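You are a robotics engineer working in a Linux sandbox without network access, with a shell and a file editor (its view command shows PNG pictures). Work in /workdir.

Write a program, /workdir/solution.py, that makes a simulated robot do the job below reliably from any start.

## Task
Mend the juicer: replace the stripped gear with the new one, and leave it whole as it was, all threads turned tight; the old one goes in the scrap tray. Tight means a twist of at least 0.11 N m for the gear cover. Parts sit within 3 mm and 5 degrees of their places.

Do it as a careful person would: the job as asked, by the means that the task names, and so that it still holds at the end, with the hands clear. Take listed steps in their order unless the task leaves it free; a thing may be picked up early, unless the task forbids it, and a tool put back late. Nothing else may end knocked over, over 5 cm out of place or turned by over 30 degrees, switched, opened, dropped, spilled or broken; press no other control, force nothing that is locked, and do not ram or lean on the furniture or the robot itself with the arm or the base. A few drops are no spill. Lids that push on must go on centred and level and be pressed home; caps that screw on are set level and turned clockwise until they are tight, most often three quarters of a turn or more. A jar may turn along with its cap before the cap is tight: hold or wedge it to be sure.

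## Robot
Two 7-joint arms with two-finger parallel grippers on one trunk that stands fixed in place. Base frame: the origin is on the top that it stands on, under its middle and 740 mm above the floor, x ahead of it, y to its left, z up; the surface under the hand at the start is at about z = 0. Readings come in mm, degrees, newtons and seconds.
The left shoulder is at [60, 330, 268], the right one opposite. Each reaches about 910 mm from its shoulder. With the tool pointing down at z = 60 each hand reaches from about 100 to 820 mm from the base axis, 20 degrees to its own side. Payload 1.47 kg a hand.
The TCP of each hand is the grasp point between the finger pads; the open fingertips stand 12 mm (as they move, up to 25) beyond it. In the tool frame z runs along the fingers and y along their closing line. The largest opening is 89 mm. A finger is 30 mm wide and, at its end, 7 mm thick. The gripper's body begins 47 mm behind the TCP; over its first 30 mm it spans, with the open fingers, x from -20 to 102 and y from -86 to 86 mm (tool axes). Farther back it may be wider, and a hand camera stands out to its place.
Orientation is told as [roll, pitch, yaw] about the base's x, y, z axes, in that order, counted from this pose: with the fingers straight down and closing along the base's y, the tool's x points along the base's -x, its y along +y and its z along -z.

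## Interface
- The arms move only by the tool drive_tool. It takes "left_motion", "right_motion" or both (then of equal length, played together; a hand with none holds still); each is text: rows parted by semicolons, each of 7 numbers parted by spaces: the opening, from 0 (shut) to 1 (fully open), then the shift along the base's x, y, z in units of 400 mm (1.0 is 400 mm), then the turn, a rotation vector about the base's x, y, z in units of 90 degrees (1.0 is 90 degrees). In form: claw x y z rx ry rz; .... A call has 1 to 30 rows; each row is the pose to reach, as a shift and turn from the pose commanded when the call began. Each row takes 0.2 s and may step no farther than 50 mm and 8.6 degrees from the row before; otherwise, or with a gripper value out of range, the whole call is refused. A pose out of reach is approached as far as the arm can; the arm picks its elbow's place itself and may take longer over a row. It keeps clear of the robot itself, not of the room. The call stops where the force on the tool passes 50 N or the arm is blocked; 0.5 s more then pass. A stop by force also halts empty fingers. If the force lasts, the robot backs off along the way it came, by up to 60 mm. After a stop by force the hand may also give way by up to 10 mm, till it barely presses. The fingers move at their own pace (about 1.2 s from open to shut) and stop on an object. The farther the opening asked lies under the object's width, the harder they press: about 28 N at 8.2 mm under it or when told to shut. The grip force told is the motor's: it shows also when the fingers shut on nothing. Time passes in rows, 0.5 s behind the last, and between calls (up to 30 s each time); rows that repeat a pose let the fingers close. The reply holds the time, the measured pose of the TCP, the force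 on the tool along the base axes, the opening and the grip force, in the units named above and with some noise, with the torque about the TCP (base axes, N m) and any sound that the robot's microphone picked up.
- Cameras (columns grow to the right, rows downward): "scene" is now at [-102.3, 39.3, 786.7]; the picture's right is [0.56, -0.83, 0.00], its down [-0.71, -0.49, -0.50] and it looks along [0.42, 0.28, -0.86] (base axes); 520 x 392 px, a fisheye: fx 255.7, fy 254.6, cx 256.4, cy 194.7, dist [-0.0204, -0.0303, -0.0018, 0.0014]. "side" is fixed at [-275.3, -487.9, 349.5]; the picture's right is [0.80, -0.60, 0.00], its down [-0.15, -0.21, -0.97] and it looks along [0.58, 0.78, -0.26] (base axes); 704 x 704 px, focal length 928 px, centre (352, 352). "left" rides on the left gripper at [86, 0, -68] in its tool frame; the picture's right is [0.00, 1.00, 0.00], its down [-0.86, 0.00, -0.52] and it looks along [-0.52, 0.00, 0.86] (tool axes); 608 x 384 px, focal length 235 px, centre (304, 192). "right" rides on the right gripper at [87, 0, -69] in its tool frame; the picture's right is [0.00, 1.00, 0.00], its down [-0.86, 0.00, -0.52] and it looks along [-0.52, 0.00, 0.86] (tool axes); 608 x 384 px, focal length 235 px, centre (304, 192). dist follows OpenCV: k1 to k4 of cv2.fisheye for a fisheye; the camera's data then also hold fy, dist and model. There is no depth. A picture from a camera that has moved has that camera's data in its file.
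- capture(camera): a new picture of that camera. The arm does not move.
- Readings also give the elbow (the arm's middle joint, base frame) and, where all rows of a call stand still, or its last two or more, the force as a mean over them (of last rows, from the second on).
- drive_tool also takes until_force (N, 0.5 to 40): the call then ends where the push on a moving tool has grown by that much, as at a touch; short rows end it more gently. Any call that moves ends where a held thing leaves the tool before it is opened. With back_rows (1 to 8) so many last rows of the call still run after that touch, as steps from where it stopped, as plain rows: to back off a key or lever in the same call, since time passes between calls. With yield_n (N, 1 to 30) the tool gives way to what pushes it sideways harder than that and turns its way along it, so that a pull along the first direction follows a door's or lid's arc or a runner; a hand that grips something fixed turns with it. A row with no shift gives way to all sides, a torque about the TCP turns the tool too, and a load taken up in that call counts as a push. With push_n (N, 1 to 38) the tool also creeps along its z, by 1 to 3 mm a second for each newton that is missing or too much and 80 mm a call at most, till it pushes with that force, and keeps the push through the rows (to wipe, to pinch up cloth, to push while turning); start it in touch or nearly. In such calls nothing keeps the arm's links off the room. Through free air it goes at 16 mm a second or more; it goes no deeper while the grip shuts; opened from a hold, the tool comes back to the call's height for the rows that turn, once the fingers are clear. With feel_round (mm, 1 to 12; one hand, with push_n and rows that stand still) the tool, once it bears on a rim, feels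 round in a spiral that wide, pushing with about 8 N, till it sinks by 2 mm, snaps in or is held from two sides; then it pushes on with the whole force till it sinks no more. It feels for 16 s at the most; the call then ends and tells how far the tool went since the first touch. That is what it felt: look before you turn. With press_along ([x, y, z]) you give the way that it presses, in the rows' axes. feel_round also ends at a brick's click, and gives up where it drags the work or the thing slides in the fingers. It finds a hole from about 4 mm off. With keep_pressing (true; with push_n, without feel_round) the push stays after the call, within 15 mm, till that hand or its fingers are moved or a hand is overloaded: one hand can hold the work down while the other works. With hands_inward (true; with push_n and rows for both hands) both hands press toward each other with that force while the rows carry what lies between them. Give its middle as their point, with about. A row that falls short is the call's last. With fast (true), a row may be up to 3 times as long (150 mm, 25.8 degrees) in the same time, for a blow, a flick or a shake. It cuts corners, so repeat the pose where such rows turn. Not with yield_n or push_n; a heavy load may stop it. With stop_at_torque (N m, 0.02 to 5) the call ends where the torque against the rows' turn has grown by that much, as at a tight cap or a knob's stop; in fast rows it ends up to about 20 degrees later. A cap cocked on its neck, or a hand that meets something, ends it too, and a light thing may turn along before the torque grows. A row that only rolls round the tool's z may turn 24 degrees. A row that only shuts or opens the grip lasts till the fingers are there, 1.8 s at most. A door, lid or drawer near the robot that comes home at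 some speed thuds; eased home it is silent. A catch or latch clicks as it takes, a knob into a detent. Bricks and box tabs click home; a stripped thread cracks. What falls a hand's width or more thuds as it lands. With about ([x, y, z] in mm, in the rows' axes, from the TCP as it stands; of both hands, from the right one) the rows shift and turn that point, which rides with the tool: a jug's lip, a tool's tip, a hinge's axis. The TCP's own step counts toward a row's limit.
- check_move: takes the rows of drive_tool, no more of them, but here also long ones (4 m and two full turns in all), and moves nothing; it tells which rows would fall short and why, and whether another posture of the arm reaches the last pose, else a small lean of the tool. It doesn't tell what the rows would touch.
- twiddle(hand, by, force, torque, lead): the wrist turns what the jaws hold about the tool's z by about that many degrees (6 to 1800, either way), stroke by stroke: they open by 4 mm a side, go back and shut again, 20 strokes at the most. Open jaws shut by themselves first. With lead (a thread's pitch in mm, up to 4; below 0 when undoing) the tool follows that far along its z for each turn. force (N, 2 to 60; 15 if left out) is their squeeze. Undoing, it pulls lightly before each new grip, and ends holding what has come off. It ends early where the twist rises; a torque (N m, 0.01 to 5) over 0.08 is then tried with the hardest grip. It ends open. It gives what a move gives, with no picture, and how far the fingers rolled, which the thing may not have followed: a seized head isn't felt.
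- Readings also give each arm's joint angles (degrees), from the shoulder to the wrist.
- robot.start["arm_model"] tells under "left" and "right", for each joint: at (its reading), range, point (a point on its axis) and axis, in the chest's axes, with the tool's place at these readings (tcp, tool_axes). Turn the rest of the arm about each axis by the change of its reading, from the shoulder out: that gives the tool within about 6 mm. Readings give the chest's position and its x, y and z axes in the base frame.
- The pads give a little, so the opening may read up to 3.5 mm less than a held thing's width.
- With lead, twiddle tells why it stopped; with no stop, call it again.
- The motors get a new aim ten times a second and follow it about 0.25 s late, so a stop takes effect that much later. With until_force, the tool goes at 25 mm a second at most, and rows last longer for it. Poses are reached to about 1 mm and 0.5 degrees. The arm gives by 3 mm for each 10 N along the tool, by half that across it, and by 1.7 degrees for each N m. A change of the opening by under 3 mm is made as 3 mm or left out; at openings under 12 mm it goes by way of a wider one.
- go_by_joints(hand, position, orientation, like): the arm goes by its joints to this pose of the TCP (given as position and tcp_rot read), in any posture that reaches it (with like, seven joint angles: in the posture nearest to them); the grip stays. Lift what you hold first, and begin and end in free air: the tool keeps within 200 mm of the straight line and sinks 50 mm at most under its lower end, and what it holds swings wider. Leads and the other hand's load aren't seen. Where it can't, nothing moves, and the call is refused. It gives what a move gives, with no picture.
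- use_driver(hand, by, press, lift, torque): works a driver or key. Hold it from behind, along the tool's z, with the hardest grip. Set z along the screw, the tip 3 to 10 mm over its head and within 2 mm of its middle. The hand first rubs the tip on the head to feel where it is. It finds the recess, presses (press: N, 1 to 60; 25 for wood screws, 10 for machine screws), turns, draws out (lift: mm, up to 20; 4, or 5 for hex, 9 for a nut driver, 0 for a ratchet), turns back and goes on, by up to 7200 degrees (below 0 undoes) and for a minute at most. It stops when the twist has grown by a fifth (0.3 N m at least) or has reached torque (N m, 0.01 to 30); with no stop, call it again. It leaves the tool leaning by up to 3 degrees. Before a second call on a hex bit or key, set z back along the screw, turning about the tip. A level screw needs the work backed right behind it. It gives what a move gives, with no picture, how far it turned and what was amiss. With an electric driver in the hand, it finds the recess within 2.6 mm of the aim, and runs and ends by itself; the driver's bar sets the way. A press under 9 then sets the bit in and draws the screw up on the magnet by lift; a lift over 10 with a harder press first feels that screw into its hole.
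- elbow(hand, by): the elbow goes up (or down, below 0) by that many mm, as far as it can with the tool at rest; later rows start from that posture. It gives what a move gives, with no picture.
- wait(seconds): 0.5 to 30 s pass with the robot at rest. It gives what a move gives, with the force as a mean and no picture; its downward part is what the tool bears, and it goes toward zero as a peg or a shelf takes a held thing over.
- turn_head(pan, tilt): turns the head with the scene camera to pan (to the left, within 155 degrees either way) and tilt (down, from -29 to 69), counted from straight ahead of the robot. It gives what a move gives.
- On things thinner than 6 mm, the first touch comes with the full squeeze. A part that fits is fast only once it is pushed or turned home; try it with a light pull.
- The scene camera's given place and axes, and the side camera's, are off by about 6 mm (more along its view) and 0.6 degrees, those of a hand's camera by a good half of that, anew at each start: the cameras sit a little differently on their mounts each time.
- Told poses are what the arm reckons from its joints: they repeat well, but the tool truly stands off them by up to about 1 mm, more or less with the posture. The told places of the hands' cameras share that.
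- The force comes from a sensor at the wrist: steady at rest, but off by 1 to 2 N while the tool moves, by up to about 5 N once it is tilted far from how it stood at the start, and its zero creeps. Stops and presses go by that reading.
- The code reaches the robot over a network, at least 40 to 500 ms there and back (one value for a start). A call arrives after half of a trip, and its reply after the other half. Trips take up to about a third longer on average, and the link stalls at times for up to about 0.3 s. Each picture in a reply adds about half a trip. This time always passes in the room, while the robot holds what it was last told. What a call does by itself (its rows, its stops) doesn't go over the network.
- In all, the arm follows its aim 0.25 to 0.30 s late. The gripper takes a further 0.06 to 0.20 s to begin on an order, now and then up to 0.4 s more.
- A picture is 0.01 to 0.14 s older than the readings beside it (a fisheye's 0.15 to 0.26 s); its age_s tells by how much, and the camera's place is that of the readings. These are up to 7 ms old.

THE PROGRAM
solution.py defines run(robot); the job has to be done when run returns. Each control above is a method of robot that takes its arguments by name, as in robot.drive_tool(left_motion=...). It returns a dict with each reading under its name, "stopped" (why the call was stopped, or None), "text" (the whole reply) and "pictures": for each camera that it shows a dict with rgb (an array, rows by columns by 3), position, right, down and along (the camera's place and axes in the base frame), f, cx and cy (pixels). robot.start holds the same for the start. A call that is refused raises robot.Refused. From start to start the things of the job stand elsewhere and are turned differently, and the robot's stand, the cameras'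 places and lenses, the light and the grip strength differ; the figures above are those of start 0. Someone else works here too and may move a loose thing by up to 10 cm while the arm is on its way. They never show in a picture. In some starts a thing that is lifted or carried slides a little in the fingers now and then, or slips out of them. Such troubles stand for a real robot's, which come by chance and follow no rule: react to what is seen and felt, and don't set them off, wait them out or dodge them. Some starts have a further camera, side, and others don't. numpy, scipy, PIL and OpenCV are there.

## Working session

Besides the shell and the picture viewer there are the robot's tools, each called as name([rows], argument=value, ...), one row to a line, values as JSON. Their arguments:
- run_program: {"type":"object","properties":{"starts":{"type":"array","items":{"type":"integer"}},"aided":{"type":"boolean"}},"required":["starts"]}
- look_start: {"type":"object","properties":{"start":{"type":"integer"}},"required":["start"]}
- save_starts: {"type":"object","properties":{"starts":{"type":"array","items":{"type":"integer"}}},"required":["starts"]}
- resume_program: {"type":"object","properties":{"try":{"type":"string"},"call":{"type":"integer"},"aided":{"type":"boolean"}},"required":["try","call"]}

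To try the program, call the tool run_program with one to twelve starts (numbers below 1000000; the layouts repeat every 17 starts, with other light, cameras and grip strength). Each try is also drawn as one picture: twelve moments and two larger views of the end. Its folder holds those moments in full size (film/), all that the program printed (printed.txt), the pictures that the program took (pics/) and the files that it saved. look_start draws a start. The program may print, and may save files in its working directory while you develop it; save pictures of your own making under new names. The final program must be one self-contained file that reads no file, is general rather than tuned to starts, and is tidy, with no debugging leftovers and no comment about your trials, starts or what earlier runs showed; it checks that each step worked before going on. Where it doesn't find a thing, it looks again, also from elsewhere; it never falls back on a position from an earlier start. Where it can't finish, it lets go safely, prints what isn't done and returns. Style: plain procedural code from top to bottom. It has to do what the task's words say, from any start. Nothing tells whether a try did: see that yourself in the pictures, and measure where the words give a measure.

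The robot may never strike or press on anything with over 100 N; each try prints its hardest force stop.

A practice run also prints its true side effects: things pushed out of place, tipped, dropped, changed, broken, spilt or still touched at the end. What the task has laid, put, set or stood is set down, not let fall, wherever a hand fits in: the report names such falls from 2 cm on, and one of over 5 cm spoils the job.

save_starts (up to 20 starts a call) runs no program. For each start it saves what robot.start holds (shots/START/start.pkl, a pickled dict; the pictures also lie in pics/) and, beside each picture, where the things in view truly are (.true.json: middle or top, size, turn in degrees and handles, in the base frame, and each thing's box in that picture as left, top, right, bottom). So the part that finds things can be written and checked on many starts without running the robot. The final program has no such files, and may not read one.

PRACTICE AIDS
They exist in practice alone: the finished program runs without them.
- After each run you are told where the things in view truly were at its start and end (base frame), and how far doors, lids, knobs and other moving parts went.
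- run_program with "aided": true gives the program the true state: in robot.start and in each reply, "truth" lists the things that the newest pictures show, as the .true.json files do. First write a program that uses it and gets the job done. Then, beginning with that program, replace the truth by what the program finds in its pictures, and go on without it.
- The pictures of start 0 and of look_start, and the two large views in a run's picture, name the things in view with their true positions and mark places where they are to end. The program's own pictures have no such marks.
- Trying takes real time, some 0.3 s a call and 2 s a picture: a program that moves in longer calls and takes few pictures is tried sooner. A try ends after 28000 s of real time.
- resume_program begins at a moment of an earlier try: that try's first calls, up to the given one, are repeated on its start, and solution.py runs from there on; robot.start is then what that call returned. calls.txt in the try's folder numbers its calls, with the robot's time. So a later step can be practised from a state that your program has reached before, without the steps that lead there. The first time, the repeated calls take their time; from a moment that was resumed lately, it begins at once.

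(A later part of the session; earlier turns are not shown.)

```bash
cd /workdir && cat src/20_vision.py src/30_room.py
```

```text
# ---------------------------------------------------------------- pictures

def make_view(picture, camera):
    """A picture with its camera's pose, its colours sorted into kinds and the fingers blanked."""
    u, _, vt = np.linalg.svd(np.array([picture['right'], picture['down'], picture['along']], float))
    rgb = np.asarray(picture['rgb'], np.float32)
    view = dict(picture, camera=camera, rgb=rgb, axes=u @ vt, at=np.array(picture['position'], float))
    view['clear'] = np.ones(rgb.shape[:2], np.uint8)
    if camera != 'scene':
        opening = NOW[camera + '_width']
        tip = fingertip(opening)
        for side in (-1, 1):
            corners = [(x, side * (opening / 2 + y), z) for x in (-18, 18)
                       for y, z in ((-2, tip + 3), (11, tip + 3), (-2, -30), (22, -20), (55, -47))]
            place, turn = tool_pose(camera)
            blank(view, place + np.array(corners) @ turn.T)
        view['clear'][-14:] = 0
    sort_colours(view)
    return view


def blank(view, points):
    """Marks what lies behind the convex body with these corners as not seen."""
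    pixels = np.clip(project(view, points), -2000, 2000).astype(np.int32)
    cv2.fillConvexPoly(view['clear'], cv2.convexHull(pixels), 0)


def sort_colours(view):
    """Colours are judged against the table's own, which takes out the light and the camera's cast."""
    smooth = cv2.GaussianBlur(view['rgb'], (0, 0), 1.0)
    logs = np.log(smooth + 4)
    tint = np.dstack([logs[..., 1] - logs[..., 0], logs[..., 1] - logs[..., 2], logs.mean(2)])
    lit = smooth[..., 1] > 16
    green = (tint[..., 0] + tint[..., 1]) / 2
    likely = (smooth[..., 1] > 30) & (tint[..., 0] > -0.17) & (abs(tint[..., 1] - tint[..., 0] - 0.1) < 0.42)
    level = np.percentile(green[likely], 92) if likely.any() else 0.15
    for _ in range(4):
        cloth = likely & (abs(green - level) < 0.04)
        level = green[cloth].mean() if cloth.any() else level
    table = np.median(tint[cloth], axis=0) if cloth.any() else np.array([0.1, 0.2, 4.5])
    red, blue, light = np.moveaxis(tint - table, 2, 0)
    bare = lit & (red + blue > -0.11) & (red > -0.09) & (red < 0.16) & (blue < 0.16)
    grey = ~bare & (abs(red + 0.14) < 0.17) & (abs(blue + 0.08) < 0.2)
    warm = blue > 0.04 + 0.6 * np.maximum(-red - 0.5, 0)
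    washed_out = (smooth[..., 0] > 235) & (blue > 0.1)
    view['is'] = {'table': bare, 'orange': lit & (red < -0.32) & warm | washed_out,
                  'red': lit & (red < -0.45) & ~warm, 'yellow': lit & (red < -0.2) & (blue > 0.14) | washed_out,
                  'brass': lit & (red < 0.05) & (blue > 0.1),
                  'grey': grey, 'white': grey & (light > 0.1), 'dark': ~bare & (light < 0.15) & (red > -0.35)}


def project(view, points, mount=None):
    """Pixels of points in the base frame; mount is the camera's offset and turn on its mount."""
    mount = MOUNT[view['camera']] if mount is None else mount
    local = ((points - view['at']) @ view['axes'].T - mount[:3]) @ cv2.Rodrigues(np.radians(mount[3:]))[0]
    depth = np.maximum(local[..., 2], 1.0)
    x, y = local[..., 0] / depth, local[..., 1] / depth
    if view.get('model') == 'fisheye':
        radius = np.hypot(x, y) + 1e-9
        angle = np.arctan(radius)
        scale = angle * (1 + sum(k * angle ** (2 * i + 2) for i, k in enumerate(view['dist']))) / radius
        scale = np.where(angle < 1.15, scale, 1e3)
        x, y = x * scale, y * scale
    pixels = np.stack([view['cx'] + view['f'] * x, view['cy'] + view.get('fy', view['f']) * y], -1) - 0.5
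    return np.where(local[..., 2:] > 1.0, pixels, -1e4)


def sample(image, pixels, method=cv2.INTER_LINEAR):
    """The image's values at a two-dimensional array of pixels; zero outside it."""
    pixels = np.clip(pixels, -1e4, 1e4).astype(np.float32)
    return cv2.remap(image.astype(np.float32), pixels[..., 0], pixels[..., 1], method)


def plane(centre, span, step, z):
    """A square grid of points on a level plane."""
    ticks = np.arange(-round(span / step), round(span / step) + 1) * step
    x, y = np.meshgrid(centre[0] + ticks, centre[1] + ticks, indexing='ij')
    return np.dstack([x, y, np.full(x.shape, float(z))])


def ring(radius, z, count=72):
    angles = np.linspace(0, 2 * np.pi, count, endpoint=False)
    return np.c_[radius * np.cos(angles), radius * np.sin(angles), np.full(count, float(z))]


def patches(view, colour, radius, z, centre, span, around=None):
    """Round patches of a colour on a level plane, best first, as (score, place).

    The score is the share of the colour inside, times the share of other colours (or of around) outside.
    """
    step = max(radius / 8, span / 220)
    grid = plane(centre, span + 1.6 * radius, step, z)
    pixels = project(view, grid)
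    seen = sample(view['clear'], pixels)
    inner = sample(view['is'][colour], pixels) * seen
    outer = seen - inner if around is None else sample(view['is'][around], pixels) * seen
    reach = np.linalg.norm(plane((0, 0), 1.6 * radius + 8, step, 0), axis=2)
    disc = (reach < 0.9 * radius) & (reach >= (0.55 * radius if colour == 'orange' else 0))
    band = (reach > 1.15 * radius + 2) & (reach < 1.5 * radius + 6)
    shares = []
    for layer, kernel in ((inner, disc), (outer, band)):
        kernel = (kernel / kernel.sum()).astype(np.float32)
        shares.append(cv2.filter2D(layer, -1, kernel) / np.maximum(cv2.filter2D(seen, -1, kernel), 0.6))
    score = cv2.GaussianBlur(shares[0] * shares[1], (0, 0), 1.5)
    score[np.linalg.norm(grid[..., :2] - centre[:2], axis=2) > span] = 0
    peaks = (score == ndimage.maximum_filter(score, int(2 * radius / step) | 1)) & (score > 0.2)
    return sorted(zip(score[peaks], grid[peaks]), key=lambda peak: -peak[0])


def outline(view, shape, foot):
    """Points on a part's visible contours (from its foot), their outward normals in the picture, and signs."""
    points, normals, signs = [], [], []
    for sign, rings in shape:
        body = np.vstack([ring(*each) for each in rings])
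        pixels = project(view, foot + body)
        hull = cv2.convexHull(pixels.astype(np.float32), returnPoints=False)[:, 0]
        hull = np.r_[hull, hull[0]]
        sides = np.diff(pixels[hull], axis=0)
        lengths = np.linalg.norm(sides, axis=1) + 1e-9
        walked = np.r_[0, np.cumsum(lengths)]
        count = int(np.clip(walked[-1] / 3, 12, 110))
        stops = (np.arange(count) + 0.5) / count * walked[-1]
        side = np.searchsorted(walked, stops) - 1
        share = ((stops - walked[side]) / lengths[side])[:, None]
        points.append(body[hull[side]] * (1 - share) + body[hull[side + 1]] * share)
        normals.append(np.c_[sides[side, 1], -sides[side, 0]] / lengths[side, None])
        signs.append(np.full(count, sign))
    return np.vstack(points), np.vstack(normals), np.concatenate(signs)


def edge_strength(view, pixels, normals, signs):
    """How strongly the picture changes along the normals: darker outward for sign 1, lighter for -1."""
    if 'slopes' not in view:
        smooth = np.sqrt(cv2.GaussianBlur(view['rgb'], (0, 0), 0.7) + 6)
        view['slopes'] = [cv2.Sobel(smooth, cv2.CV_32F, 1 - axis, axis, ksize=1) for axis in (0, 1)]
    change = sum(sample(view['slopes'][axis], pixels, cv2.INTER_CUBIC) * normals[:, None, None, axis]
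                 for axis in (0, 1))
    signed = -change.mean(2) * signs[:, None]
    either = np.sqrt((change ** 2).mean(2))
    return np.where(signs[:, None] == 0, either, np.maximum(signed, 0))


def edge_points(view, shape, foot, reach, mount=None):
    """The picture's edges near a part's contours: model points, normals, edge pixels, and how many were sought."""
    points, normals, signs = outline(view, shape, foot)
    pixels = project(view, foot + points, mount)
    offsets = np.arange(-reach - 0.5, reach + 0.51, 0.25)
    probes = pixels[:, None] + normals[:, None] * offsets[None, :, None]
    seen = sample(view['clear'], probes).min(1) > 0.99
    strength = edge_strength(view, probes, normals, signs)
    best = strength.argmax(1)
    good = seen & (best > 0) & (best < len(offsets) - 1) & (strength.max(1) > 0.15)
    before, at, after = (strength[good, best[good] + k] for k in (-1, 0, 1))
    shift = offsets[best[good]] + 0.125 * (before - after) / np.minimum(before - 2 * at + after, -1e-6)
    edges = pixels[good] + normals[good] * shift[:, None]
    return points[good], normals[good], edges, max(seen.sum(), 0.5 * len(seen))


def misfit(view, foot, edges, mount=None):
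    points, normals, pixels, _ = edges
    return ((project(view, foot + points, mount) - pixels) * normals).sum(1)


def fit_part(view, shape, foot, span=10.0, rise=0.0):
    """Fits a part's contours near a place, its height within about rise: (share of the contour found, foot)."""
    points, normals, signs = outline(view, shape, foot)
    best = -1
    for lift in np.arange(-(rise // 3), rise // 3 + 1) * 3:
        places = plane(foot, span, max(0.8, span / 14), foot[2] + lift).reshape(-1, 3)
        pixels = project(view, places[None] + points[:, None])
        support = np.tanh(edge_strength(view, pixels, normals, signs) / 0.8) * sample(view['clear'], pixels)
        if support.mean(0).max() > best:
            best, found = support.mean(0).max(), places[support.mean(0).argmax()]
    give = np.array([0.01, 0.01, 1 / max(rise, 0.01)])
    for reach in (2.5, 1.5):
        edges = edge_points(view, shape, found, reach)
        if len(edges[0]) < 12:
            return 0.0, found
        found = least_squares(lambda place: np.r_[misfit(view, place, edges), (place - foot) * give],
                              found, loss='soft_l1', f_scale=0.3).x
    return (abs(misfit(view, found, edges)) < 0.9).sum() / edges[3], found


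def find_bore(view, foot, span):
    """Looks for the dark bore in a small gear's top: (how much darker it is than all round it, the gear's foot)."""
    grid = plane(foot, span + 4, 0.25, foot[2] + BORE_HEIGHT)
    light = np.log(sample(cv2.GaussianBlur(view['rgb'].mean(2), (0, 0), 0.6), project(view, grid)) + 5)
    reach = np.linalg.norm(plane((0, 0), 4, 0.25, 0), axis=2)
    core, rim = reach < 1.5, abs(reach - 3.5) < 0.2
    inside = cv2.filter2D(light, -1, core / core.sum())
    depth = np.where(apart(grid, foot) < span, cv2.erode(light, rim.astype(np.uint8)) - inside, -1)
    near = apart(grid, grid.reshape(-1, 3)[depth.argmax()]) < 3
    weights = np.maximum(np.percentile(light[near], 60) - light, 0) * near + 1e-9 * near
    return depth.max(), at_height((grid * weights[..., None]).sum((0, 1)) / weights.sum(), foot[2])


def fit_gear(view, foot, span):
    """Fits a small gear near a place: (share of its rim that stands out, foot)."""
    depth, foot = find_bore(view, foot, span)
    inner, outer = (np.log(sample(view['rgb'], project(view, foot + ring(radius, z))[None])[0] + 5)
                    for radius, z in ((13, 6), (21, 3)))
    return (abs(inner - outer).max(1) > 0.15).mean() * (depth > 0.06), foot


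# ---------------------------------------------------------------- free space

def carve(view):
    """Nothing stands in a line of sight that ends on bare table: that bounds the height of things under it."""
    bare = cv2.morphologyEx(view['is']['table'] * view['clear'], cv2.MORPH_OPEN, np.ones((3, 3), np.uint8))
    pieces, _ = ndimage.label(bare)
    bare = bare * (np.bincount(pieces.ravel())[pieces] > 400)
    for z in LEVELS[:-1]:
        if z < view['at'][2] - 20:
            free = sample(bare, project(view, ROOM['grid'] + [0, 0, z])) > 0.99
            ROOM['top'][free] = np.minimum(ROOM['top'][free], z)
    ROOM.pop('gaps', None)


def signed_distance(free):
    inside, outside = (cv2.distanceTransform(side.astype(np.uint8), cv2.DIST_L2, 5) for side in (free, ~free))
    return np.clip(inside - outside, -200, 200) * CELL


def room_gaps():
    """For each level, the distance to things that may be taller; last, the distance to the table's edge."""
    if 'gaps' not in ROOM:
        top = ROOM['top']
        pieces, count = ndimage.label(top == 0)
        large = np.flatnonzero(np.bincount(pieces.ravel())[1:] * CELL ** 2 > 15000) + 1
        table = np.zeros(top.shape, np.uint8)
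        if len(large):
            corners = np.argwhere(np.isin(pieces, large))[:, ::-1].astype(np.int32)
            cv2.fillConvexPoly(table, cv2.convexHull(corners), 1)
        table, known = table > 0, np.zeros(top.shape, bool)
        for place, radius in ROOM['known']:
            known |= apart(ROOM['grid'], place) < radius
        layers = [((top == 0) | known) & table] + [(top <= z) | known | ~table for z in LEVELS[1:]] + [table]
        ROOM['gaps'] = np.array([signed_distance(layer) for layer in layers])
    return ROOM['gaps']


def gap_at(layer, points):
    cells = np.round((points[..., :2] - ROOM['grid'][0, 0, :2]) / CELL).astype(int).clip(0, len(ROOM['grid']) - 1)
    return room_gaps()[layer, cells[..., 0], cells[..., 1]]


def clearance(points, ignore=()):
    """The level distance from points to the nearest thing that may reach up to them."""
    gap = gap_at(np.searchsorted(LEVELS, points[..., 2], 'right').clip(1, len(LEVELS)) - 1, points)
    posts = [(place, PARTS[name]['radius'], place[2] + PARTS[name]['height'] + 10)
             for name, place in PLACES.items() if name not in ignore and name != HELD.get('name')]
    if 'handle' in JOB and 'jug' in PLACES and 'jug' not in ignore and HELD.get('name') != 'jug':
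        posts += [(PLACES['jug'] + out * heading(JOB['handle']), 16, PLACES['jug'][2] + 60)
                  for out in (HANDLE_GRIP, -SPOUT)]
    pan = heading(NOW['head pan, tilt'][0])
    posts += [(np.zeros(3), 50, 75), (55 * pan, 32, 110), (-75 * pan, 40, 110), (-15 * pan, 35, np.inf)]
    posts += [(shoulder, 70, np.inf) for shoulder in SHOULDER.values()]
    for place, radius, top in posts:
        gap = np.where(points[..., 2] < top, np.minimum(gap, apart(points, place) - radius), gap)
    return gap


def tool_points(places, yaws, points):
    """Where points given in tool axes lie with the hand at these poses."""
    x, y, z = (np.array(points, float) @ orientation(0, AIM[NOW['hand']]['pitch'], 0).T).T
    cos, sin = np.cos(np.radians(yaws))[..., None], np.sin(np.radians(yaws))[..., None]
    return places[..., None, :] + np.stack(np.broadcast_arrays(x * cos - y * sin, x * sin + y * cos, z), -1)


def hand_discs(places, yaws, opening):
    """The underside of the hand, and of what it holds, at these poses: middles of level discs, and radii."""
    discs = [(0, 0, -47, 50), (55, 0, -47, 25), (82, 0, -47, 25), (0, 0, -150, 50), (0, 0, -250, 50)]
    for side in (-1, 1):
        discs += [(0, side * (opening / 2 + 3), fingertip(opening), 17), (0, side * (opening / 2 + 24), -15, 20)]
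    if HELD:
        discs.append((*HELD['foot'] + [0, 0, SLIDE], PARTS[HELD['name']]['radius']))
    if HELD.get('name') == 'jug':
        discs.append((*HELD['foot'] + [np.sign(HELD['foot'][0]) * SPOUT, 0, SLIDE - 30], 16))
    discs = np.array(discs, float)
    return tool_points(places, yaws, discs[:, :3]), discs[:, 3]


def hand_clearance(places, yaws, opening, ignore=()):
    middles, radii = hand_discs(places, yaws, opening)
    return (clearance(middles, ignore) - radii).min(-1)


def pose_cost(places, yaws, opening, ignore=()):
    """How unfit these poses are: near things or an arm, over the table's edge, far round or far out."""
    hand = NOW['hand']
    middles, radii = hand_discs(places, yaws, opening)
    near = np.maximum(25 - hand_clearance(places, yaws, opening, ignore), 0)
    over = np.maximum(20 - (gap_at(-1, middles) - radii).min(-1), 0)
    body = tool_points(places, yaws, [(0, -86, -60), (0, 86, -60), (102, 0, -60), (0, 0, -250)])
    cramped = np.maximum(150 - apart(body, SHOULDER[other_hand()]), 0).sum(-1)
    folded = np.maximum(FOLDED - apart(places, SHOULDER[hand]), 0)
    twist = abs(wrist_angle(hand, places, yaws))
    stretch = np.maximum(places[:, 2] - highest_reach(hand, body[:, 3]), 0)
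    costs = (near + near ** 2 / 10 + 0.4 * over + 0.5 * cramped + 0.3 * folded + twist / 30
             + np.maximum(twist - 140, 0) + 5 * stretch + 500 * blocked_at(hand, places))
    for pitch, place, yaw in AIM[hand]['beyond reach']:
        costs += 500 * (pitch == AIM[hand]['pitch']) * (apart(places, place) < 60) * (abs(wrap(yaws - yaw)) < 25)
    return np.where(near < 60, costs, np.inf)


def highest_reach(hand, place):
    return 21 + np.sqrt(np.maximum(640 ** 2 - (apart(place, SHOULDER[hand]) - 76) ** 2, 0))


def route(place, yaw, opening):
    """Stops that lead to a pose over the things between. A held part is carried no higher than need be."""
    hand = NOW['hand']
    here, yaw_here = AIM[hand]['place'], AIM[hand]['yaw']
    yaw = unwound(hand, place, yaw)
    legs = int(np.clip(np.ceil(max(apart(here, place) / 32, abs(yaw - yaw_here) / 22)), 1, 10))
    line, yaws = np.linspace(here, place, 4 * legs + 1), np.linspace(yaw_here, yaw, 4 * legs + 1)
    lowest = min(here[2], place[2])
    heights = np.arange(lowest, max(lowest, min(highest_reach(hand, line).min(), 380)) + 1, 8)
    ways = np.array([line * [1, 1, 0] + [0, 0, z] for z in heights])
    gaps = hand_clearance(ways, yaws, max(opening, AIM[hand]['opening']))
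    needed = heights[np.argmax(gaps >= np.minimum(gaps.max(0) - 2, 14), axis=0)]
    needed = ndimage.maximum_filter1d(needed, 9)[::4]
    if not HELD:
        needed = np.maximum(needed, line[::4, 2])
    needed = np.minimum(np.maximum.accumulate(needed), np.maximum.accumulate(needed[::-1])[::-1])
    needed[[0, -1]] = np.maximum(needed[[0, -1]], line[[0, -1], 2])
    return [(at_height(stop, z), turn) for stop, z, turn in zip(line[::4], needed, yaws[::4])] + [(place, yaw)]


def hand_opening():
    return PARTS[HELD['name']]['width'] if HELD else AIM[NOW['hand']]['opening']


def note_beyond_reach(place, yaw):
    aim = AIM[NOW['hand']]
    aim['beyond reach'].append((aim['pitch'], place, yaw))


def blocked_at(hand, places):
    """Whether the arm has met something on its way to about these places."""
    return sum(apart(places, where) < 90 for where in AIM[hand]['blocked']) > 0


def hard_to_reach(places, margin=0.0):
    """Whether the working hand has to lean to get down at these places."""
    hand = NOW['hand']
    refusals = sum(apart(places, where) < 20 + margin for pitch, where, _ in AIM[hand]['beyond reach'] if not pitch)
    return ((apart(places, SHOULDER[other_hand()]) < 170 + margin) | (apart(places, SHOULDER[hand]) > 680 - margin)
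            | (refusals > 1))


def back_off():
    """Moves a hand that is near the other arm's shoulder straight away from it, if that way is free."""
    aim, shoulder = AIM[NOW['hand']], SHOULDER[other_hand()]
    for rise in (0, 40):
        away = at_height(70 * heading(bearing(shoulder, aim['place'])), rise)
        way = np.linspace(aim['place'], aim['place'] + away, 8)
        gaps = hand_clearance(way + [0, 0, SLIDE if HELD else 0], np.array(aim['yaw']), hand_opening())
        if apart(aim['place'], shoulder) < 240 and gaps.min() > min(gaps[0], 0) - 2:
            drive([(way[-1], aim['yaw'])])
            return


def travel(place, yaw, opening=None, leeway=0.0):
    """Brings the working hand to a pose, or within leeway of it, over whatever lies between."""
    stopped = drive(route(place, yaw, opening or hand_opening()), opening)
    if stopped == 'out of reach':
        if np.linalg.norm(AIM[NOW['hand']]['place'] - place) < leeway:
            return
        note_beyond_reach(place, yaw)
        back_off()
    elif stopped and 'arm was blocked' in stopped:
        AIM[NOW['hand']]['blocked'].append(place)
    if stopped:
        raise Trouble('the hand was stopped on its way: ' + stopped)


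def turning_cost(yaws, liked):
    turns = abs(wrap(yaws - liked))
    return turns / 25 + 3 * (turns > 1)


def choose_pose(options, over, opening, ignore=(), extra_cost=0.0):
    """The best of these (place, yaw) that the arm can come down to from that height, or None."""
    places, yaws = (np.array(column, float) for column in zip(*options))
    costs = pose_cost(places, yaws, opening, ignore) + extra_cost
    for _ in range(6):
        best = np.argmin(costs)
        if not np.isfinite(costs[best]):
            break
        stops = route(at_height(places[best], over or places[best][2]), yaws[best], opening)
        if first_refused(stops + [(places[best], stops[-1][1])], opening) is None:
            return places[best], yaws[best]
        costs[(apart(places, places[best]) < 60) & (abs(wrap(yaws - yaws[best])) < 25)] = np.inf
    return None


def draw_back():
    """Draws the hand into open space before the arm's shoulder: first straight, then turning."""
    hand = NOW['hand']
    aim = AIM[hand]
    middle = (aim['place'] + SHOULDER[hand] + 420 * heading(INWARD[hand] * 40)) / 2
    middle = at_height(middle, max(hand_height(), 280))
    back_off()
    drive(route(middle, aim['yaw'], hand_opening()))
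    drive([(aim['place'], unwound(hand, middle, bearing(SHOULDER[hand], middle) + 180))])


def clear_the_way(place):
    """Turns the head's foot away from a place near it, and draws the hand back."""
    draw_back()
    side = bearing(np.zeros(3), place)
    if apart(place, np.zeros(3)) < 220 and abs(wrap(side - NOW['head pan, tilt'][0])) < 65:
        order('turn_head', pan=float(side - np.sign(side) * 75), tilt=60.0)


def lean_to(pitch):
    if AIM[NOW['hand']]['pitch'] != pitch:
        draw_back()
        set_pitch(pitch)


def reach_pose(options, over, opening, ignore=(), extra_cost=0.0):
    """Like choose_pose, but makes room if there is no way at first."""
    pose = choose_pose(options, over, opening, ignore, extra_cost)
    if pose is None:
        clear_the_way(options[0][0])
        pose = choose_pose(options, over, opening, ignore, extra_cost)
    if pose is None:
        note_beyond_reach(*options[0])
        raise Trouble('the hand cannot get there')
    return pose


def hand_place(foot, yaw):
    """Where the TCP has to be for the held part's foot to be at this place."""
    return foot - orientation(0, AIM[NOW['hand']]['pitch'], yaw) @ HELD['foot']


def free_spots(name):
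    """Poses that set the held part down on bare table, and what speaks against each."""
    hand, part = NOW['hand'], PARTS[name]
    feet = ROOM['grid'][::3, ::3].reshape(-1, 3)
    room = clearance(feet) - part['radius']
    for other, space in (('base', 85), ('new gear', 55), ('old gear', 55), ('tray', 75)):
        if other in PLACES and other != name:
            room = np.minimum(room, apart(feet, PLACES[other]) - space - part['radius'])
    hands = SHOULDER if name in SMALL_GEARS or hand != JOB['main hand'] else [hand]
    reach = np.array([apart(feet, SHOULDER[each]) for each in hands])
    fit = (room > 6) & (reach > 260).all(0) & (reach < 640).all(0) & (feet[:, 0] > 60) & ~hard_to_reach(feet, 30)
    feet, room = feet[fit], room[fit]
    if not len(feet):
        raise Trouble('no bare table in reach for the ' + name)
    here = AIM[hand]['place']
    shares = np.linspace(0.15, 1, 18)[:, None]
    way = clearance(at_height(here, 190) + (feet - at_height(here, 0))[:, None] * shares, list(PLACES)).min(1)
    costs = (1.5 * np.maximum(30 - room, 0) + apart(feet, PLACES['base']) / 12
             + 0.6 * np.maximum(part['radius'] + 45 - way, 0) + 0.2 * np.maximum(130 - gap_at(-1, feet), 0))
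    options, extra = [], []
    for i in np.argsort(costs)[:250]:
        for yaw in AIM[hand]['yaw'] + np.arange(-150, 181, 30):
            place = hand_place(feet[i], yaw)
            if 250 < apart(place, SHOULDER[hand]) < 640:
                options.append((place + [0, 0, 0.5], yaw))
                extra.append(costs[i] + abs(wrap(yaw - AIM[hand]['yaw'])) / 20)
    return options, np.array(extra)


def other_hand():
    return 'left' if NOW['hand'] == 'right' else 'right'


def park(hand):
    """Lifts an arm high to its own side and turns its shoulder's housing away from the work."""
    working, NOW['hand'] = NOW.get('hand'), hand
    outward = -INWARD[hand] * bearing(SHOULDER[hand], AIM[hand]['place'])
    high = at_height(SHOULDER[hand] + 340 * heading(-INWARD[hand] * outward), 580)
    aim = AIM[hand]
    drive([(at_height(aim['place'], max(aim['place'][2], min(380, highest_reach(hand, aim['place'])))), aim['yaw']),
           (high, aim['yaw'])], pace=45)
    swings = np.arange(outward, 76, 5)
    tips = np.array([SHOULDER[hand] + 350 * heading(-INWARD[hand] * swing) for swing in swings]).reshape(-1, 3)
    outward = max(swings[(gap_at(-1, tips) > 90) | (swings < 15)], default=outward)
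    wrist = np.clip(NOW[hand + '_joint angles'][6], -160, 160)
    go_to_posture(hand, [-150, 5, min(150 - outward, 170), 52, 0, 128, wrist])
    NOW['hand'] = working


def change_hands():
    """Parks the working arm and brings the other one out."""
    lean_to(0.0)
    park(NOW['hand'])
    hand = NOW['hand'] = other_hand()
    joints = NOW[hand + '_joint angles']
    go_to_posture(hand, [joints[0] + joints[2], -8, 0, 62, 0, 127, joints[6]])
    front = at_height(SHOULDER[hand] + 400 * heading(INWARD[hand] * 30), 380)
    yaw = unwound(hand, front, bearing(SHOULDER[hand], front) + 180)
    drive([(at_height(front, 540), yaw), (front, yaw)], pace=45)
```

```bash
cd /workdir && cat src/40_finding.py; cat build.sh; cat dev/ed.py; cat dev/lg.sh; cat dev/probe_head.py; ls dev; ls runs | tail -30
```

```text
# ---------------------------------------------------------------- finding things

def held_foot():
    place, turn = tool_pose(NOW['hand'])
    return place + turn @ HELD['foot']


def look(camera=None):
    """A new view from a camera; that of the working hand if none is named."""
    camera = camera or NOW['hand']
    view = make_view(order('capture', camera=camera)['pictures'][camera], camera)
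    if HELD and camera == NOW['hand']:
        part = PARTS[HELD['name']]
        blank(view, held_foot() + np.vstack([ring(part['radius'] + 8, z, 24) for z in (-8, part['height'])]))
    carve(view)
    return view


def look_from(place, yaw, offsets, opening=None):
    """A view from the first spot that the hand gets to of those at these offsets from place, along its yaw."""
    spots, width = [place + offset * heading(yaw) for offset in offsets], opening or hand_opening()
    spot = next((spot for spot in spots[:-1] if first_refused(route(spot, yaw, width), width) is None), spots[-1])
    travel(spot, yaw, opening, 30.0)
    return look()


def colour_share(view, colour, points):
    """The share of these points, as far as they are seen, that have this colour."""
    pixels = project(view, points)[None]
    seen = sample(view['clear'], pixels)
    return (sample(view['is'][colour], pixels) * seen).sum() / max(seen.sum(), 1)


def sightings(view, name, foot_z, centre, span):
    """Places in a view that have the colour and size of a thing, best first, as (score, foot)."""
    colour, radius, z = PARTS[name]['patch']
    alone = foot_z < 40 and colour in ('white', 'grey', 'dark')
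    found = patches(view, colour, radius, foot_z + z, centre, span, 'table' if alone else None)
    if name == 'jug' and 'cone' in BUILT:
        found = sorted(((score * (0.4 + colour_share(view, 'white', place + ring(10, 19))), place)
                        for score, place in found), key=lambda sighting: -sighting[0])
    return [(score, at_height(place, foot_z)) for score, place in found
            if min(apart(place, shoulder) for shoulder in SHOULDER.values()) > 100]


def fit_upright(view, name, guess):
    """Fits a part that stands upright near a place: (share of its contour found, foot)."""
    if name in SMALL_GEARS:
        share, foot = fit_gear(view, guess, 12.0)
        return share - 0.15, foot
    share, foot = fit_part(view, PARTS[name]['shape'], guess, 12.0, 2.0 if MOUNT[view['camera']].any() else 9.0)
    return share, fit_part(view, PARTS[name]['shape'], at_height(foot, guess[2]), 3.0)[1]


def taken(name, foot):
    """Whether a part cannot stand at this place on the table, because another thing does."""
    others = [other for other in PLACES if other != name and not (other == 'tray' and name in SMALL_GEARS)]
    return foot[2] < 40 and name != 'base' and any(
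        apart(foot, PLACES[other]) < 0.9 * PARTS[other]['radius'] for other in others)


def recognise(view, name, near, span=130.0, heights=None):
    """The foot of a part that stands upright within span of near, at its height or one of these; or None."""
    colour, radius, z = PARTS[name]['patch']
    marks = ring(0.72 * radius, z)
    best, found = 0.45, None
    for height in heights or [near[2]]:
        for guess in [at_height(near, height)] + [foot for _, foot in sightings(view, name, height, near, span)[:3]]:
            share, foot = fit_upright(view, name, guess)
            if share > best and colour_share(view, colour, foot + marks) > 0.5 and not taken(name, foot):
                best, found = share, foot
            if best > 0.7:
                break
    return found


def pin_direction(view, base):
    """The way from the open juicer's axis to the small gear's pin, told by the brass pinion beside it; or None."""
    found = [place for _, place in patches(view, 'brass', 4.6, 65, base, 45) if abs(apart(place, base) - 33.4) < 3]
    if len(found) != 1:
        return None
    grid = plane(found[0], 7, 0.5, 65)
    brass = sample(view['is']['brass'], project(view, grid)) * (apart(grid, found[0]) < 7)
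    return bearing(base, (grid * brass[..., None]).sum((0, 1)) / brass.sum()) - PINION_ANGLE


def handle_direction(view, foot):
    """The way that the jug's handle points, or None. It is an orange bar with no orange beside or beyond it."""
    angles = np.arange(0, 360, 0.5)
    open_view = dict(view, clear=view['clear'].copy())
    blank(open_view, foot + np.vstack([ring(63, 51), ring(63, 73)]))
    orange = cv2.morphologyEx(view['is']['orange'].astype(np.uint8), cv2.MORPH_OPEN, np.ones((3, 3), np.uint8))
    shares = []
    for line in (HANDLE_LINE, ((108, 40), (111, 40), (114, 40))):
        pixels = project(view, foot + np.stack([ring(radius, z, len(angles)) for radius, z in line], 1))
        seen = sample(open_view['clear'], pixels)
        share = (sample(orange, pixels) * seen).sum(1) / np.maximum(seen.sum(1), 3)
        shares.append(ndimage.gaussian_filter1d(share, 2, mode='wrap'))
    bar, beyond = shares
    score = bar - (np.roll(bar, 17) + np.roll(bar, -17) + beyond) / 2
    peak = np.argmax(ndimage.uniform_filter1d(score, 9, mode='wrap'))
    if score[peak] < 0.45:
        return None
    around = np.arange(peak - 16, peak + 17)
    weights = np.maximum(bar[around % len(angles)] - 0.3, 0)
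    return wrap(0.5 * (around @ weights) / weights.sum())


def look_round():
    """Views from the next of some high places over the table."""
    hand = NOW['hand']
    swing, reach, pan = LOOKOUTS[ROOM['lookouts'] % len(LOOKOUTS)]
    ROOM['lookouts'] += 1
    place = at_height(SHOULDER[hand] + reach * heading(INWARD[hand] * swing), 380)
    if gap_at(-1, place) > 60 or swing > 0:
        drive(route(place, INWARD[hand] * swing + 180, hand_opening()))
    if ROOM['lookouts'] > 1:
        order('turn_head', pan=float(INWARD[hand] * pan), tilt=60.0)
    return [look('scene'), look()]


def missed_at(name, place):
    """Whether a close look has already shown that the thing is not at this place."""
    return any(name == sought and apart(place, where) < 40 for sought, where in ROOM['misses'])


def search(name, foot_z, views):
    """Looks for a thing all over the table, in these views and then from other places. Gives its rough foot."""
    for more in [views] + [None] * len(LOOKOUTS):
        found = [(score, foot) for view in more or look_round()
                 for score, foot in sightings(view, name, foot_z, np.array([300.0, 0.0, 0.0]), 520)
                 if score > 0.57 and gap_at(-1, foot) > 0 and not missed_at(name, foot) and not taken(name, foot)]
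        if found:
            return max(found, key=lambda sighting: sighting[0])[1]
    ROOM['misses'].clear()
    raise Trouble('the %s is nowhere to be seen' % name)


def pile_of(name):
    """A part with all that stands in one pile with it."""
    if name == 'old gear' and apart(PLACES[name], PLACES['tray']) < 50:
        return [name, 'tray']
    return list(BUILT) if name in BUILT else [name]


def top_of(names):
    return max(PLACES[name][2] + PARTS[name]['height'] for name in names)


def look_height(name):
    """A height of the TCP from which a part is seen whole in front of the fingers."""
    return max(PLACES[name][2] + PARTS[name]['patch'][2] + 95, top_of(pile_of(name)) + 45, 160 if name in BUILT else 0)


def grip_height(name):
    lowest = COVER_GRIP if name == 'cover' and name in BUILT else 0
    return max(PLACES[name][2] + PARTS[name]['grip'] + (4 if AIM[NOW['hand']]['pitch'] else 0), lowest)


def note_place(name, foot):
    """Notes where a part was seen. If the juicer was shifted, all that is on it went along."""
    if name in BUILT and name not in SMALL_GEARS and apart(foot, PLACES[name]) > 4:
        shift = at_height(foot - PLACES[name], 0)
        for each in BUILT:
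            PLACES[each] = PLACES[each] + shift
    PLACES[name] = foot


def hover_over(name):
    """Brings the hand over a part, turned so that it has room to come down round it."""
    foot, opening, over = PLACES[name], PARTS[name]['opening'], look_height(name)
    lean_to(LEAN if name not in BUILT + ['jug'] and hard_to_reach(foot) else 0.0)
    pile = pile_of(name)
    liked = ROOM['yaws'].get(pile[0], AIM[NOW['hand']]['yaw'])
    yaws = liked + np.arange(0, 360, 15)
    low = at_height(foot, over if name in ('base', 'jug') else grip_height(name))
    _, yaw = reach_pose([(low, yaw) for yaw in yaws], over, opening, pile, turning_cost(yaws, liked))
    ROOM['yaws'][pile[0]] = yaw
    travel(at_height(foot, over), yaw, opening)


def examine(name):
    """Goes over a part and fixes its place by the hand's camera. Gives the view."""
    hand = NOW['hand']
    for _ in range(4):
        hover_over(name)
        view = look()
        foot = recognise(view, name, PLACES[name])
        if foot is None:
            set_height(min(hand_height() + 110, highest_reach(hand, AIM[hand]['place'])))
            view, foot = None, recognise(look(), name, PLACES[name], 200)
        if foot is None:
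            break
        note_place(name, foot)
        if view and apart(foot, AIM[hand]['place']) < 20:
            return view
    ROOM['misses'].append((name, PLACES[name]))
    raise Trouble('the %s is not where it was' % name)


def find_handle():
    """Looks straight down on the jug from several sides, till two views agree on which way its handle points."""
    foot, first, directions = PLACES['jug'], AIM[NOW['hand']]['yaw'], []
    for turn in (0, 70, -70, 140, -140):
        poses = [(at_height(foot + 60 * heading(yaw), look_height('jug') + rise), yaw)
                 for rise in (50, 0) for yaw in first + turn + np.arange(0, 360, 30)]
        costs = np.array([abs(wrap(yaw - first - turn)) / 8 - place[2] / 25 for place, yaw in poses])
        travel(*reach_pose(poses, None, hand_opening(), pile_of('jug'), costs))
        view = look()
        direction = handle_direction(view, foot)
        if direction is not None:
            agreeing = [each for each in directions if abs(wrap(each - direction)) < 4]
            if agreeing:
                JOB['handle'] = direction + wrap(agreeing[0] - direction) / 2
                return view
            directions.append(direction)
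    raise Trouble('the handle of the jug is not to be seen')


def landmarks(view, name, foot):
    """What a view shows of a part near a place, in the form of edge_points; None if it is not made out."""
    if name in SMALL_GEARS:
        share, seen = fit_gear(view, foot, 16.0)
        bore = np.tile([0.0, 0.0, BORE_HEIGHT], (20, 1))
        marks = bore, np.tile(np.eye(2), (10, 1)), project(view, seen + bore), len(bore)
    else:
        share, seen = fit_part(view, PARTS[name]['shape'], foot, 16.0, 9.0)
        marks = edge_points(view, PARTS[name]['shape'], seen, 2.0)
    return marks if share > 0.5 else None


def views_round(name):
    """Views of a part from several sides and heights."""
    hand = NOW['hand']
    foot, yaw, low = PLACES[name], AIM[hand]['yaw'], look_height(name)
    high = min(low + 70, highest_reach(hand, foot) - 5)
    turns = [turn for turn in (-100, -70, -40, 0, 40, 70, 100)
             if turn == 0 or abs(wrist_angle(hand, foot, yaw) - turn) < 160
             and hand_clearance(at_height(foot, low), np.array(yaw + turn), 40, pile_of(name)) > 0]
    views = []
    for turn, z, aside in ((0, low, 0), (turns[0], low, 0), (turns[0] / 2, high, 35), (turns[-1] / 2, high, -35),
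                           (turns[-1], low, 0)):
        drive([(at_height(foot + aside * heading(yaw + turn + 90), z), yaw + turn)])
        views.append(look())
    return views


def calibrate(name):
    """Finds how the hand's camera sits on its mount, from several views of one part."""
    hand = NOW['hand']
    give = np.r_[[0.2] * 3, [2.0] * 3, 0, 0]
    for _ in range(3):
        examine(name)
        views, z = views_round(name), PLACES[name][2]
        guess = np.r_[MOUNT[hand], PLACES[name][:2]]
        for _ in range(2):
            found = [(view, landmarks(view, name, at_height(guess[6:], z))) for view in views]
            found = [(view, marks) for view, marks in found if marks is not None]
            guess = least_squares(lambda x: np.concatenate(
                [misfit(view, at_height(x[6:], z), marks, x[:6]) for view, marks in found] + [x * give]),
                guess, loss='soft_l1', f_scale=0.3).x
            MOUNT[hand] = guess[:6]
        foot = at_height(guess[6:], z)
        shares = [(abs(misfit(view, foot, marks)) < 0.9).sum() / marks[3] for view, marks in found]
        if len(shares) > 2 and min(shares) > 0.5:
            note_place(name, foot)
            return
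        MOUNT[hand] = np.zeros(6)
    raise Trouble('the %s is not made out well enough from close by' % name)
#!/bin/bash
cd /workdir; cat src/*.py > solution.py; [ "$1" = final ] || cat dev/hooks.py >> solution.py; [ "$1" = inject ] && { cat dev/inject.py >> solution.py; echo "INJ.update($2)" >> solution.py; }; python -m pyflakes solution.py 2>/dev/null | head; python -c "import ast;ast.parse(open('solution.py').read())"; wc -l solution.py
H,M,V,R,F,J=['/workdir/src/%s.py'%x for x in ('00_head','10_motion','20_vision','30_room','40_finding','50_job')]
def sub(f,a,b,n=1):
    s=open(f).read(); assert s.count(a)>=1,(f,a); assert n==0 or s.count(a)==n,(f,a,s.count(a)); open(f,'w').write(s.replace(a,b))
def put(f,name,text):
    """replace a whole function"""
    s=open(f).read(); a=s.index('def %s('%name); b=s.find('\n\n\n',a)
    open(f,'w').write(s[:a]+text.strip('\n')+(s[b:] if b>0 else '\n'))
#!/bin/bash
# lg.sh run start [from-call] [lines]
f=/workdir/runs/$1_start$2/log.txt
sed -e "s/^ *//" -e "s/(\(left\|right\)_motion /(/" -e "s/, / /g" -e 's/-0\.0\b/0/g' -e 's/\.0\b//g' $f | grep -v '^< fit_part' | awk -v s="#${3:-1} " 'index($0,s)==1{p=1} p' | head -${4:-80} | cut -c1-${5:-210}
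import pickle
def setup(robot, hand):
    NOW.update(robot.start, robot=robot, hand=hand)
    MOUNT.update({camera: np.zeros(6) for camera in ('scene', 'left', 'right')})
    for h in SHOULDER:
        place, turn = tool_pose(h)
        AIM[h] = dict(place=place, turn=turn, pitch=0.0, yaw=NOW[h + '_tcp_rot'][2], opening=NOW[h+'_width'])
def tell(tag, names=('strainer','juice jug')):
    h=NOW['hand']; r=order('wait',seconds=0.5); c=order('capture',camera=h)
    print(tag, NOW[h+'_position'], 'F',NOW[h+'_force'],'M',NOW[h+'_moment'],'w',NOW[h+'_width'],[(t['name'][-5:],t['centre'],t['tilt']) for t in c.get('truth') or [] if t['name'] in names])
axial.py
baseyaw.py
cal0.npy
col.py
col2.py
col3.py
dims.py
e1.py
e10.py
e11.py
e12.py
e13.py
e14.py
e15.py
e2.py
e3.py
e4.py
e5.py
e6.py
e7.py
e8.py
e9.py
ed.py
elbow.py
final_032.py
final_043.py
hooks.py
inject.py
knock.py
lg.sh
lib0.py
mont.py
part.sh
pinall.py
pinerr.py
pinshow.py
probe_head.py
reach.py
seat.py
show.py
slides.py
slides2.py
slips.py
src_v5_030
src_v6_039
stress.py
stress2.py
t1.py
t10.py
t2.py
t3.py
t4.py
t5.py
t6.py
t7.py
t8.py
t9.py
tables.py
tight.py
tints.py
unwrap.py
vt.py
041_start133
041_start134
041_start135
041_start138
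041_start147
041_start150
042_start116
042_start99
043_start216
043_start217
043_start218
043_start219
043_start220
043_start221
043_start222
043_start223
043_start224
043_start225
043_start226
043_start227
044_start219
045_start222
046_start136
046_start137
046_start139
046_start140
046_start141
046_start142
047_start140
048_start140
```

```bash
cd /workdir && cat solution.py | tail -60; cat dev/hooks.py | head -80; cat dev/inject.py; cat runs/048_start140/printed.txt | cut -c1-300 | head -40
```

```text
    points, normals, signs = outline(view, shape, foot)
    best = -1
    for lift in np.arange(-(rise // 3), rise // 3 + 1) * 3:
        places = plane(foot, span, max(0.8, span / 14), foot[2] + lift).reshape(-1, 3)
        pixels = project(view, places[None] + points[:, None])
        support = np.tanh(edge_strength(view, pixels, normals, signs) / 0.8) * sample(view['clear'], pixels)
        if support.mean(0).max() > best:
            best, found = support.mean(0).max(), places[support.mean(0).argmax()]
    give = np.array([0.01, 0.01, 1 / max(rise, 0.01)])
    for reach in (2.5, 1.5):
        edges = edge_points(view, shape, found, reach)
        if len(edges[0]) < 12:
            return 0.0, found
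        found = least_squares(lambda place: np.r_[misfit(view, place, edges), (place - foot) * give],
                              found, loss='soft_l1', f_scale=0.3).x
    return (abs(misfit(view, found, edges)) < 0.9).sum() / edges[3], found


def find_bore(view, foot, span):
    """Looks for the dark bore in a small gear's top: (how much darker it is than all round it, the gear's foot)."""
    grid = plane(foot, span + 4, 0.25, foot[2] + BORE_HEIGHT)
    light = np.log(sample(cv2.GaussianBlur(view['rgb'].mean(2), (0, 0), 0.6), project(view, grid)) + 5)
    reach = np.linalg.norm(plane((0, 0), 4, 0.25, 0), axis=2)
    core, rim = reach < 1.5, abs(reach - 3.5) < 0.2
    inside = cv2.filter2D(light, -1, core / core.sum())
    depth = np.where(apart(grid, foot) < span, cv2.erode(light, rim.astype(np.uint8)) - inside, -1)
    near = apart(grid, grid.reshape(-1, 3)[depth.argmax()]) < 3
    weights = np.maximum(np.percentile(light[near], 60) - light, 0) * near + 1e-9 * near
    return depth.max(), at_height((grid * weights[..., None]).sum((0, 1)) / weights.sum(), foot[2])


def fit_gear(view, foot, span):
    """Fits a small gear near a place: (share of its rim that stands out, foot)."""
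    depth, foot = find_bore(view, foot, span)
    inner, outer = (np.log(sample(view['rgb'], project(view, foot + ring(radius, z))[None])[0] + 5)
                    for radius, z in ((13, 6), (21, 3)))
    return (abs(inner - outer).max(1) > 0.15).mean() * (depth > 0.06), foot
import pickle
def setup(robot, hand):
    NOW.update(robot.start, robot=robot, hand=hand)
    MOUNT.update({camera: np.zeros(6) for camera in ('scene', 'left', 'right')})
    for h in SHOULDER:
        place, turn = tool_pose(h)
        AIM[h] = dict(place=place, turn=turn, pitch=0.0, yaw=NOW[h + '_tcp_rot'][2], opening=NOW[h+'_width'])
def tell(tag, names=('strainer','juice jug')):
    h=NOW['hand']; r=order('wait',seconds=0.5); c=order('capture',camera=h)
    print(tag, NOW[h+'_position'], 'F',NOW[h+'_force'],'M',NOW[h+'_moment'],'w',NOW[h+'_width'],[(t['name'][-5:],t['centre'],t['tilt']) for t in c.get('truth') or [] if t['name'] in names])
def run(robot):
    setup(robot,'right')
    axis=np.array([311.4,186.4,0]); yaw=0.0
    spot=axis+59.3*heading(yaw-90)
    drive([(at_height(spot,215),yaw)],24)
    print(feel_down(170)); 
    set_fingers(0); tell('pinch')
    print(set_height(184,pace=4.0,until_force=6.0)); tell('up')
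    print(feel_down(160)); tell('down')
    set_fingers(24); set_height(215); tell('off')
    drive([(at_height(axis,215),yaw)],36); set_height(178)
    print(feel_down(150)); tell('touch')
    set_height(220)


# ================= development hooks =================
import pickle, time, traceback, sys
DEV = dict(n=0, calls=0, log=open('log.txt', 'w'), truth={}, depth=0, stack=[], cpu=0)
TRUE = {'base': 'juicer base', 'old gear': 'stripped gear', 'new gear': 'new gear', 'drive gear': 'drive gear', 'cover': 'gear cover', 'jug': 'strainer', 'cone': 'juicing cone', 'tray': 'scrap tray'}
def dlog(*a):
    print(*a, file=DEV['log']); DEV['log'].flush()
def fmt(x):
    if isinstance(x, dict): return '{..}'
    if isinstance(x, np.ndarray): return '[' + ' '.join('%.1f' % v for v in x.ravel()[:6]) + ']'
    if isinstance(x, (float, np.floating)): return '%.2f' % x
    if isinstance(x, (list, tuple)): return '(' + ' '.join(fmt(v) for v in x[:4]) + ')'
    return str(x)[:70]
_order = order
def order(control, **kw):
    r = _order(control, **kw); DEV['calls'] += 1
    DEV['last'] = r
    if 'clock' in r: DEV['clock'] = r['clock']
    h = NOW.get('hand') or 'right'
    ex = [l for l in r['text'].split('\n') if not l.startswith(('left_', 'right_', 'clock', 'chest', 'head')) and 'joints allow' not in l and 'as much as was asked' not in l]
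    opts = {k: (v if not isinstance(v, str) or len(v) < 12 else v.count(';') + 1) for k, v in kw.items()}
    if control in ('capture', 'check_move'):
        dlog('   ' * DEV['depth'] + '#%d %s' % (DEV['calls'], control), ' | '.join(ex)[:200] if control != 'capture' else 'v%03d' % DEV['n'])
    else:
        dlog('   ' * DEV['depth'] + '#%d t%.1f %s' % (DEV['calls'], DEV['clock'], control[:5]), fmt(list(opts.items())), NOW[h + '_position'], NOW[h + '_tcp_rot'], 'F', NOW[h + '_force'], 'M', NOW[h + '_moment'], 'w', NOW[h + '_width'], 'J7', NOW[h + '_joint angles'][6], ' | '.join(ex)[:260])
    for t in r.get('truth') or []:
        if 'centre' not in t: continue
        key = t['name']
        if 'planet gear' not in key:
            old = DEV['truth'].get(key); now = (np.array(t['centre']), t['tilt'], t['yaw'], t['foot_top_z'][0])
            held = TRUE.get(HELD.get('name')) == key or (HELD.get('name') == 'jug' and key == 'juice jug')
            if held and control == 'drive_tool':
                p, R = tool_pose(h); dlog('   ' * DEV['depth'] + '      H', key, 'in tool', fmt((now[0] - p) @ R), 'tilt', t['tilt'], 'footz', now[3])
            elif old is None and key not in TRUE.values(): pass
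            elif not held and (old is None or np.linalg.norm(now[0] - old[0]) > 1.5 or abs(now[1] - old[1]) > 1 or abs(wrap(now[2] - old[2])) > 3):
                dlog('   ' * DEV['depth'] + '      T', key, fmt(now[0]), 'tilt', t['tilt'], 'yaw', t['yaw'], 'footz', now[3], '' if old is None else 'moved %.0f' % np.linalg.norm(now[0] - old[0]))
            else: continue
            DEV['truth'][key] = now
    if control == 'capture':
        cam = kw['camera']
        pickle.dump(dict(pic=r['pictures'][cam], camera=cam, truth=r.get('truth'), mount=MOUNT[cam].copy(), places={k: v.copy() for k, v in PLACES.items()}, held=dict(HELD), stack=list(DEV['stack']), handle=JOB.get('handle'), pin=JOB.get('pin'), built=list(BUILT),
                         now={k: v for k, v in NOW.items() if k.startswith(('left_', 'right_', 'head', 'hand'))}), open('v%03d.pkl' % DEV['n'], 'wb'))
        DEV['n'] += 1
    return r
def traced(name, loud=False, quiet=False):
    f = globals().get(name)
    if f is None: return
    def g(*a, **k):
        label = name + ' ' + ' '.join(fmt(x) for x in a if isinstance(x, (str, float, int, np.ndarray)))
        if not quiet: dlog('   ' * DEV['depth'] + '> ' + label)
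        DEV['depth'] += 1; DEV['stack'].append(label)
        try:
            out = f(*a, **k)
        except BaseException as e:
            if not getattr(e, 'told', 0):
                e.told = 1; dlog('   ' * DEV['depth'] + '!! ' + repr(e)); DEV['told'] = DEV.get('told', 0) + 1; 'injected' in str(e) or DEV['told'] > 9 or print('#%d' % DEV['calls'], '!!', '/'.join(s.split(' [')[0].strip() for s in DEV['stack'])[-60:], str(e)[:60])
            raise
        finally:
            DEV['depth'] -= 1; DEV['stack'].pop()
        extra = ''
        if name == 'recognise' and out is not None:
            t = [t for t in DEV['last'].get('truth') or [] if t['name'] == TRUE[a[1]]]
            if t: extra = 'err ' + fmt(out[:2] - t[0]['centre'][:2])
        if name == 'calibrate': extra = fmt(MOUNT[NOW['hand']]); out = None; quiet_ = dlog('   ' * DEV['depth'] + '< calibrate', extra)
        if name == 'screw_tight': dlog('   ' * DEV['depth'] + '< screw_tight  = %.2f' % JOB['twist'])
        if out is not None or quiet: dlog('   ' * DEV['depth'] + '< ' + label + ' = ' + fmt(out), extra)
        return out
    globals()[name] = g
for n in 'survey park change_hands calibrate move grip lift put_aside set_down let_go unscrew screw_tight regrip_cover put_in_tray bring_to_seat look_at_seat examine search over_handle check_part find_handle free_the_hand clear_the_way look_round stroke_range recover find_again stand_up set_free measure_held'.split(): traced(n)
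for n in 'recognise handle_direction pin_direction'.split(): traced(n, quiet=True)
_run = run
def run(robot):
    t = time.time(); DEV['clock'] = 0
    try: _run(robot)
    except Exception: print(traceback.format_exc()[-700:]); dlog(traceback.format_exc())
    pickle.dump(ROOM.get('top'), open('top.pkl', 'wb'))
    print('end', DEV['calls'], 'calls', DEV['n'], 'pics', round(time.time() - t), 's real; cpu', round(time.process_time()))
_choose = choose_pose
def choose_pose(options, over, opening, ignore=(), extra_cost=0.0):


# ================= fault injection =================
import os, random
RNG = random.Random(int(abs(1000 * sum(np.array([1.0])))))
INJ = dict(p=0.5, n=0, parts=('cone', 'jug', 'cover', 'drive gear', 'old gear', 'new gear'), most=99, seeded=False)
_order2 = order
def order(control, **kw):
    h = NOW.get('hand')
    if not INJ['seeded']:
        RNG.seed(int(np.asarray(NOW['pictures']['scene']['rgb'], np.int64).sum()) + INJ.get('salt', 0)); INJ['seeded'] = True
    key = '%s_motion' % h
    if (control == 'drive_tool' and HELD.get('name') in INJ['parts'] and set(kw) == {key} and INJ['n'] < INJ['most']
            and any(s.startswith(('set_down', 'bring_to_seat', 'put_in_tray')) for s in DEV['stack']) and not DEV['stack'][-1].startswith('let_go')
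            and not any(s.startswith('recover') for s in DEV['stack'])):
        rows = [r.split() for r in kw[key].split(';')]
        if len(rows) > 4 and float(rows[0][0]) == 0 and RNG.random() < INJ['p']:
            k = RNG.randrange(0, len(rows) - 2); name = HELD['name']; INJ['n'] += 1
            rows = rows[:k + 3]
            for r in rows[k:]: r[0] = '%.3f' % ((PARTS[name]['width'] + 12) / FULL_OPENING)
            _order2(control, **{key: ';'.join(' '.join(r) for r in rows)})
            foot = held_foot()
            r = _order2(control, **{key: ';'.join(['0 0 0 0 0 0 0'] * 8)})
            r = dict(r, stopped='injected')
            t = [t for t in _order('capture', camera='scene').get('truth') or [] if t['name'] == TRUE[name]] or [t for t in _order('capture', camera=h).get('truth') or [] if t['name'] == TRUE[name]]
            msg = 'DROP %s h%.0f r%.0f' % (name, foot[2], apart(foot, PLACES['base'])) + (' -> tilt %s z%.0f r%.0f d%.0f' % (t[0]['tilt'], t[0]['foot_top_z'][0], apart(t[0]['centre'], PLACES['base']), apart(t[0]['centre'], foot)) if t else ' unseen')
            dlog(msg); print(msg, '#%d' % DEV['calls'])
            return r
    return _order2(control, **kw)
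None
pinch [311.9, 128.3, 171.9] F [-0.8, 2.8, 1.4] M [0.23, 0.03, 0.03] w 6.0 [('e jug', [310.0, 174.0, 115.0], 0), ('ainer', [312.0, 187.0, 152.0], 6)]
None
up [311.7, 126.6, 183.8] F [-0.1, 0.1, -0.6] M [-0.05, -0.02, -0.02] w 5.1 [('e jug', [310.0, 174.0, 115.0], 0), ('ainer', [312.0, 185.0, 159.0], 1)]
stopped in row 6 (right hand): the force on the tool changed by as much as was asked; the commanded pose now lies on the row's line, as far along as the tool got
down [311.9, 127.3, 173.6] F [-0.3, -0.1, 0.4] M [0.0, 0.01, 0.0] w 5.1 [('e jug', [310.0, 174.0, 115.0], 0), ('ainer', [312.0, 186.0, 148.0], 1)]
off [311.8, 126.9, 215.3] F [-0.2, -0.1, -0.1] M [0.02, -0.04, -0.02] w 24.0 [('e jug', [310.0, 174.0, 115.0], 0), ('ainer', [312.0, 185.0, 147.0], 0)]
stopped in row 9 (right hand): the force on the tool changed by as much as was asked; the commanded pose now lies on the row's line, as far along as the tool got
touch [311.8, 186.3, 160.5] F [-0.4, 0.2, 0.7] M [-0.03, -0.03, -0.01] w 36.0 [('e jug', [310.0, 174.0, 115.0], 0), ('ainer', [312.0, 185.0, 147.0], 0)]
```

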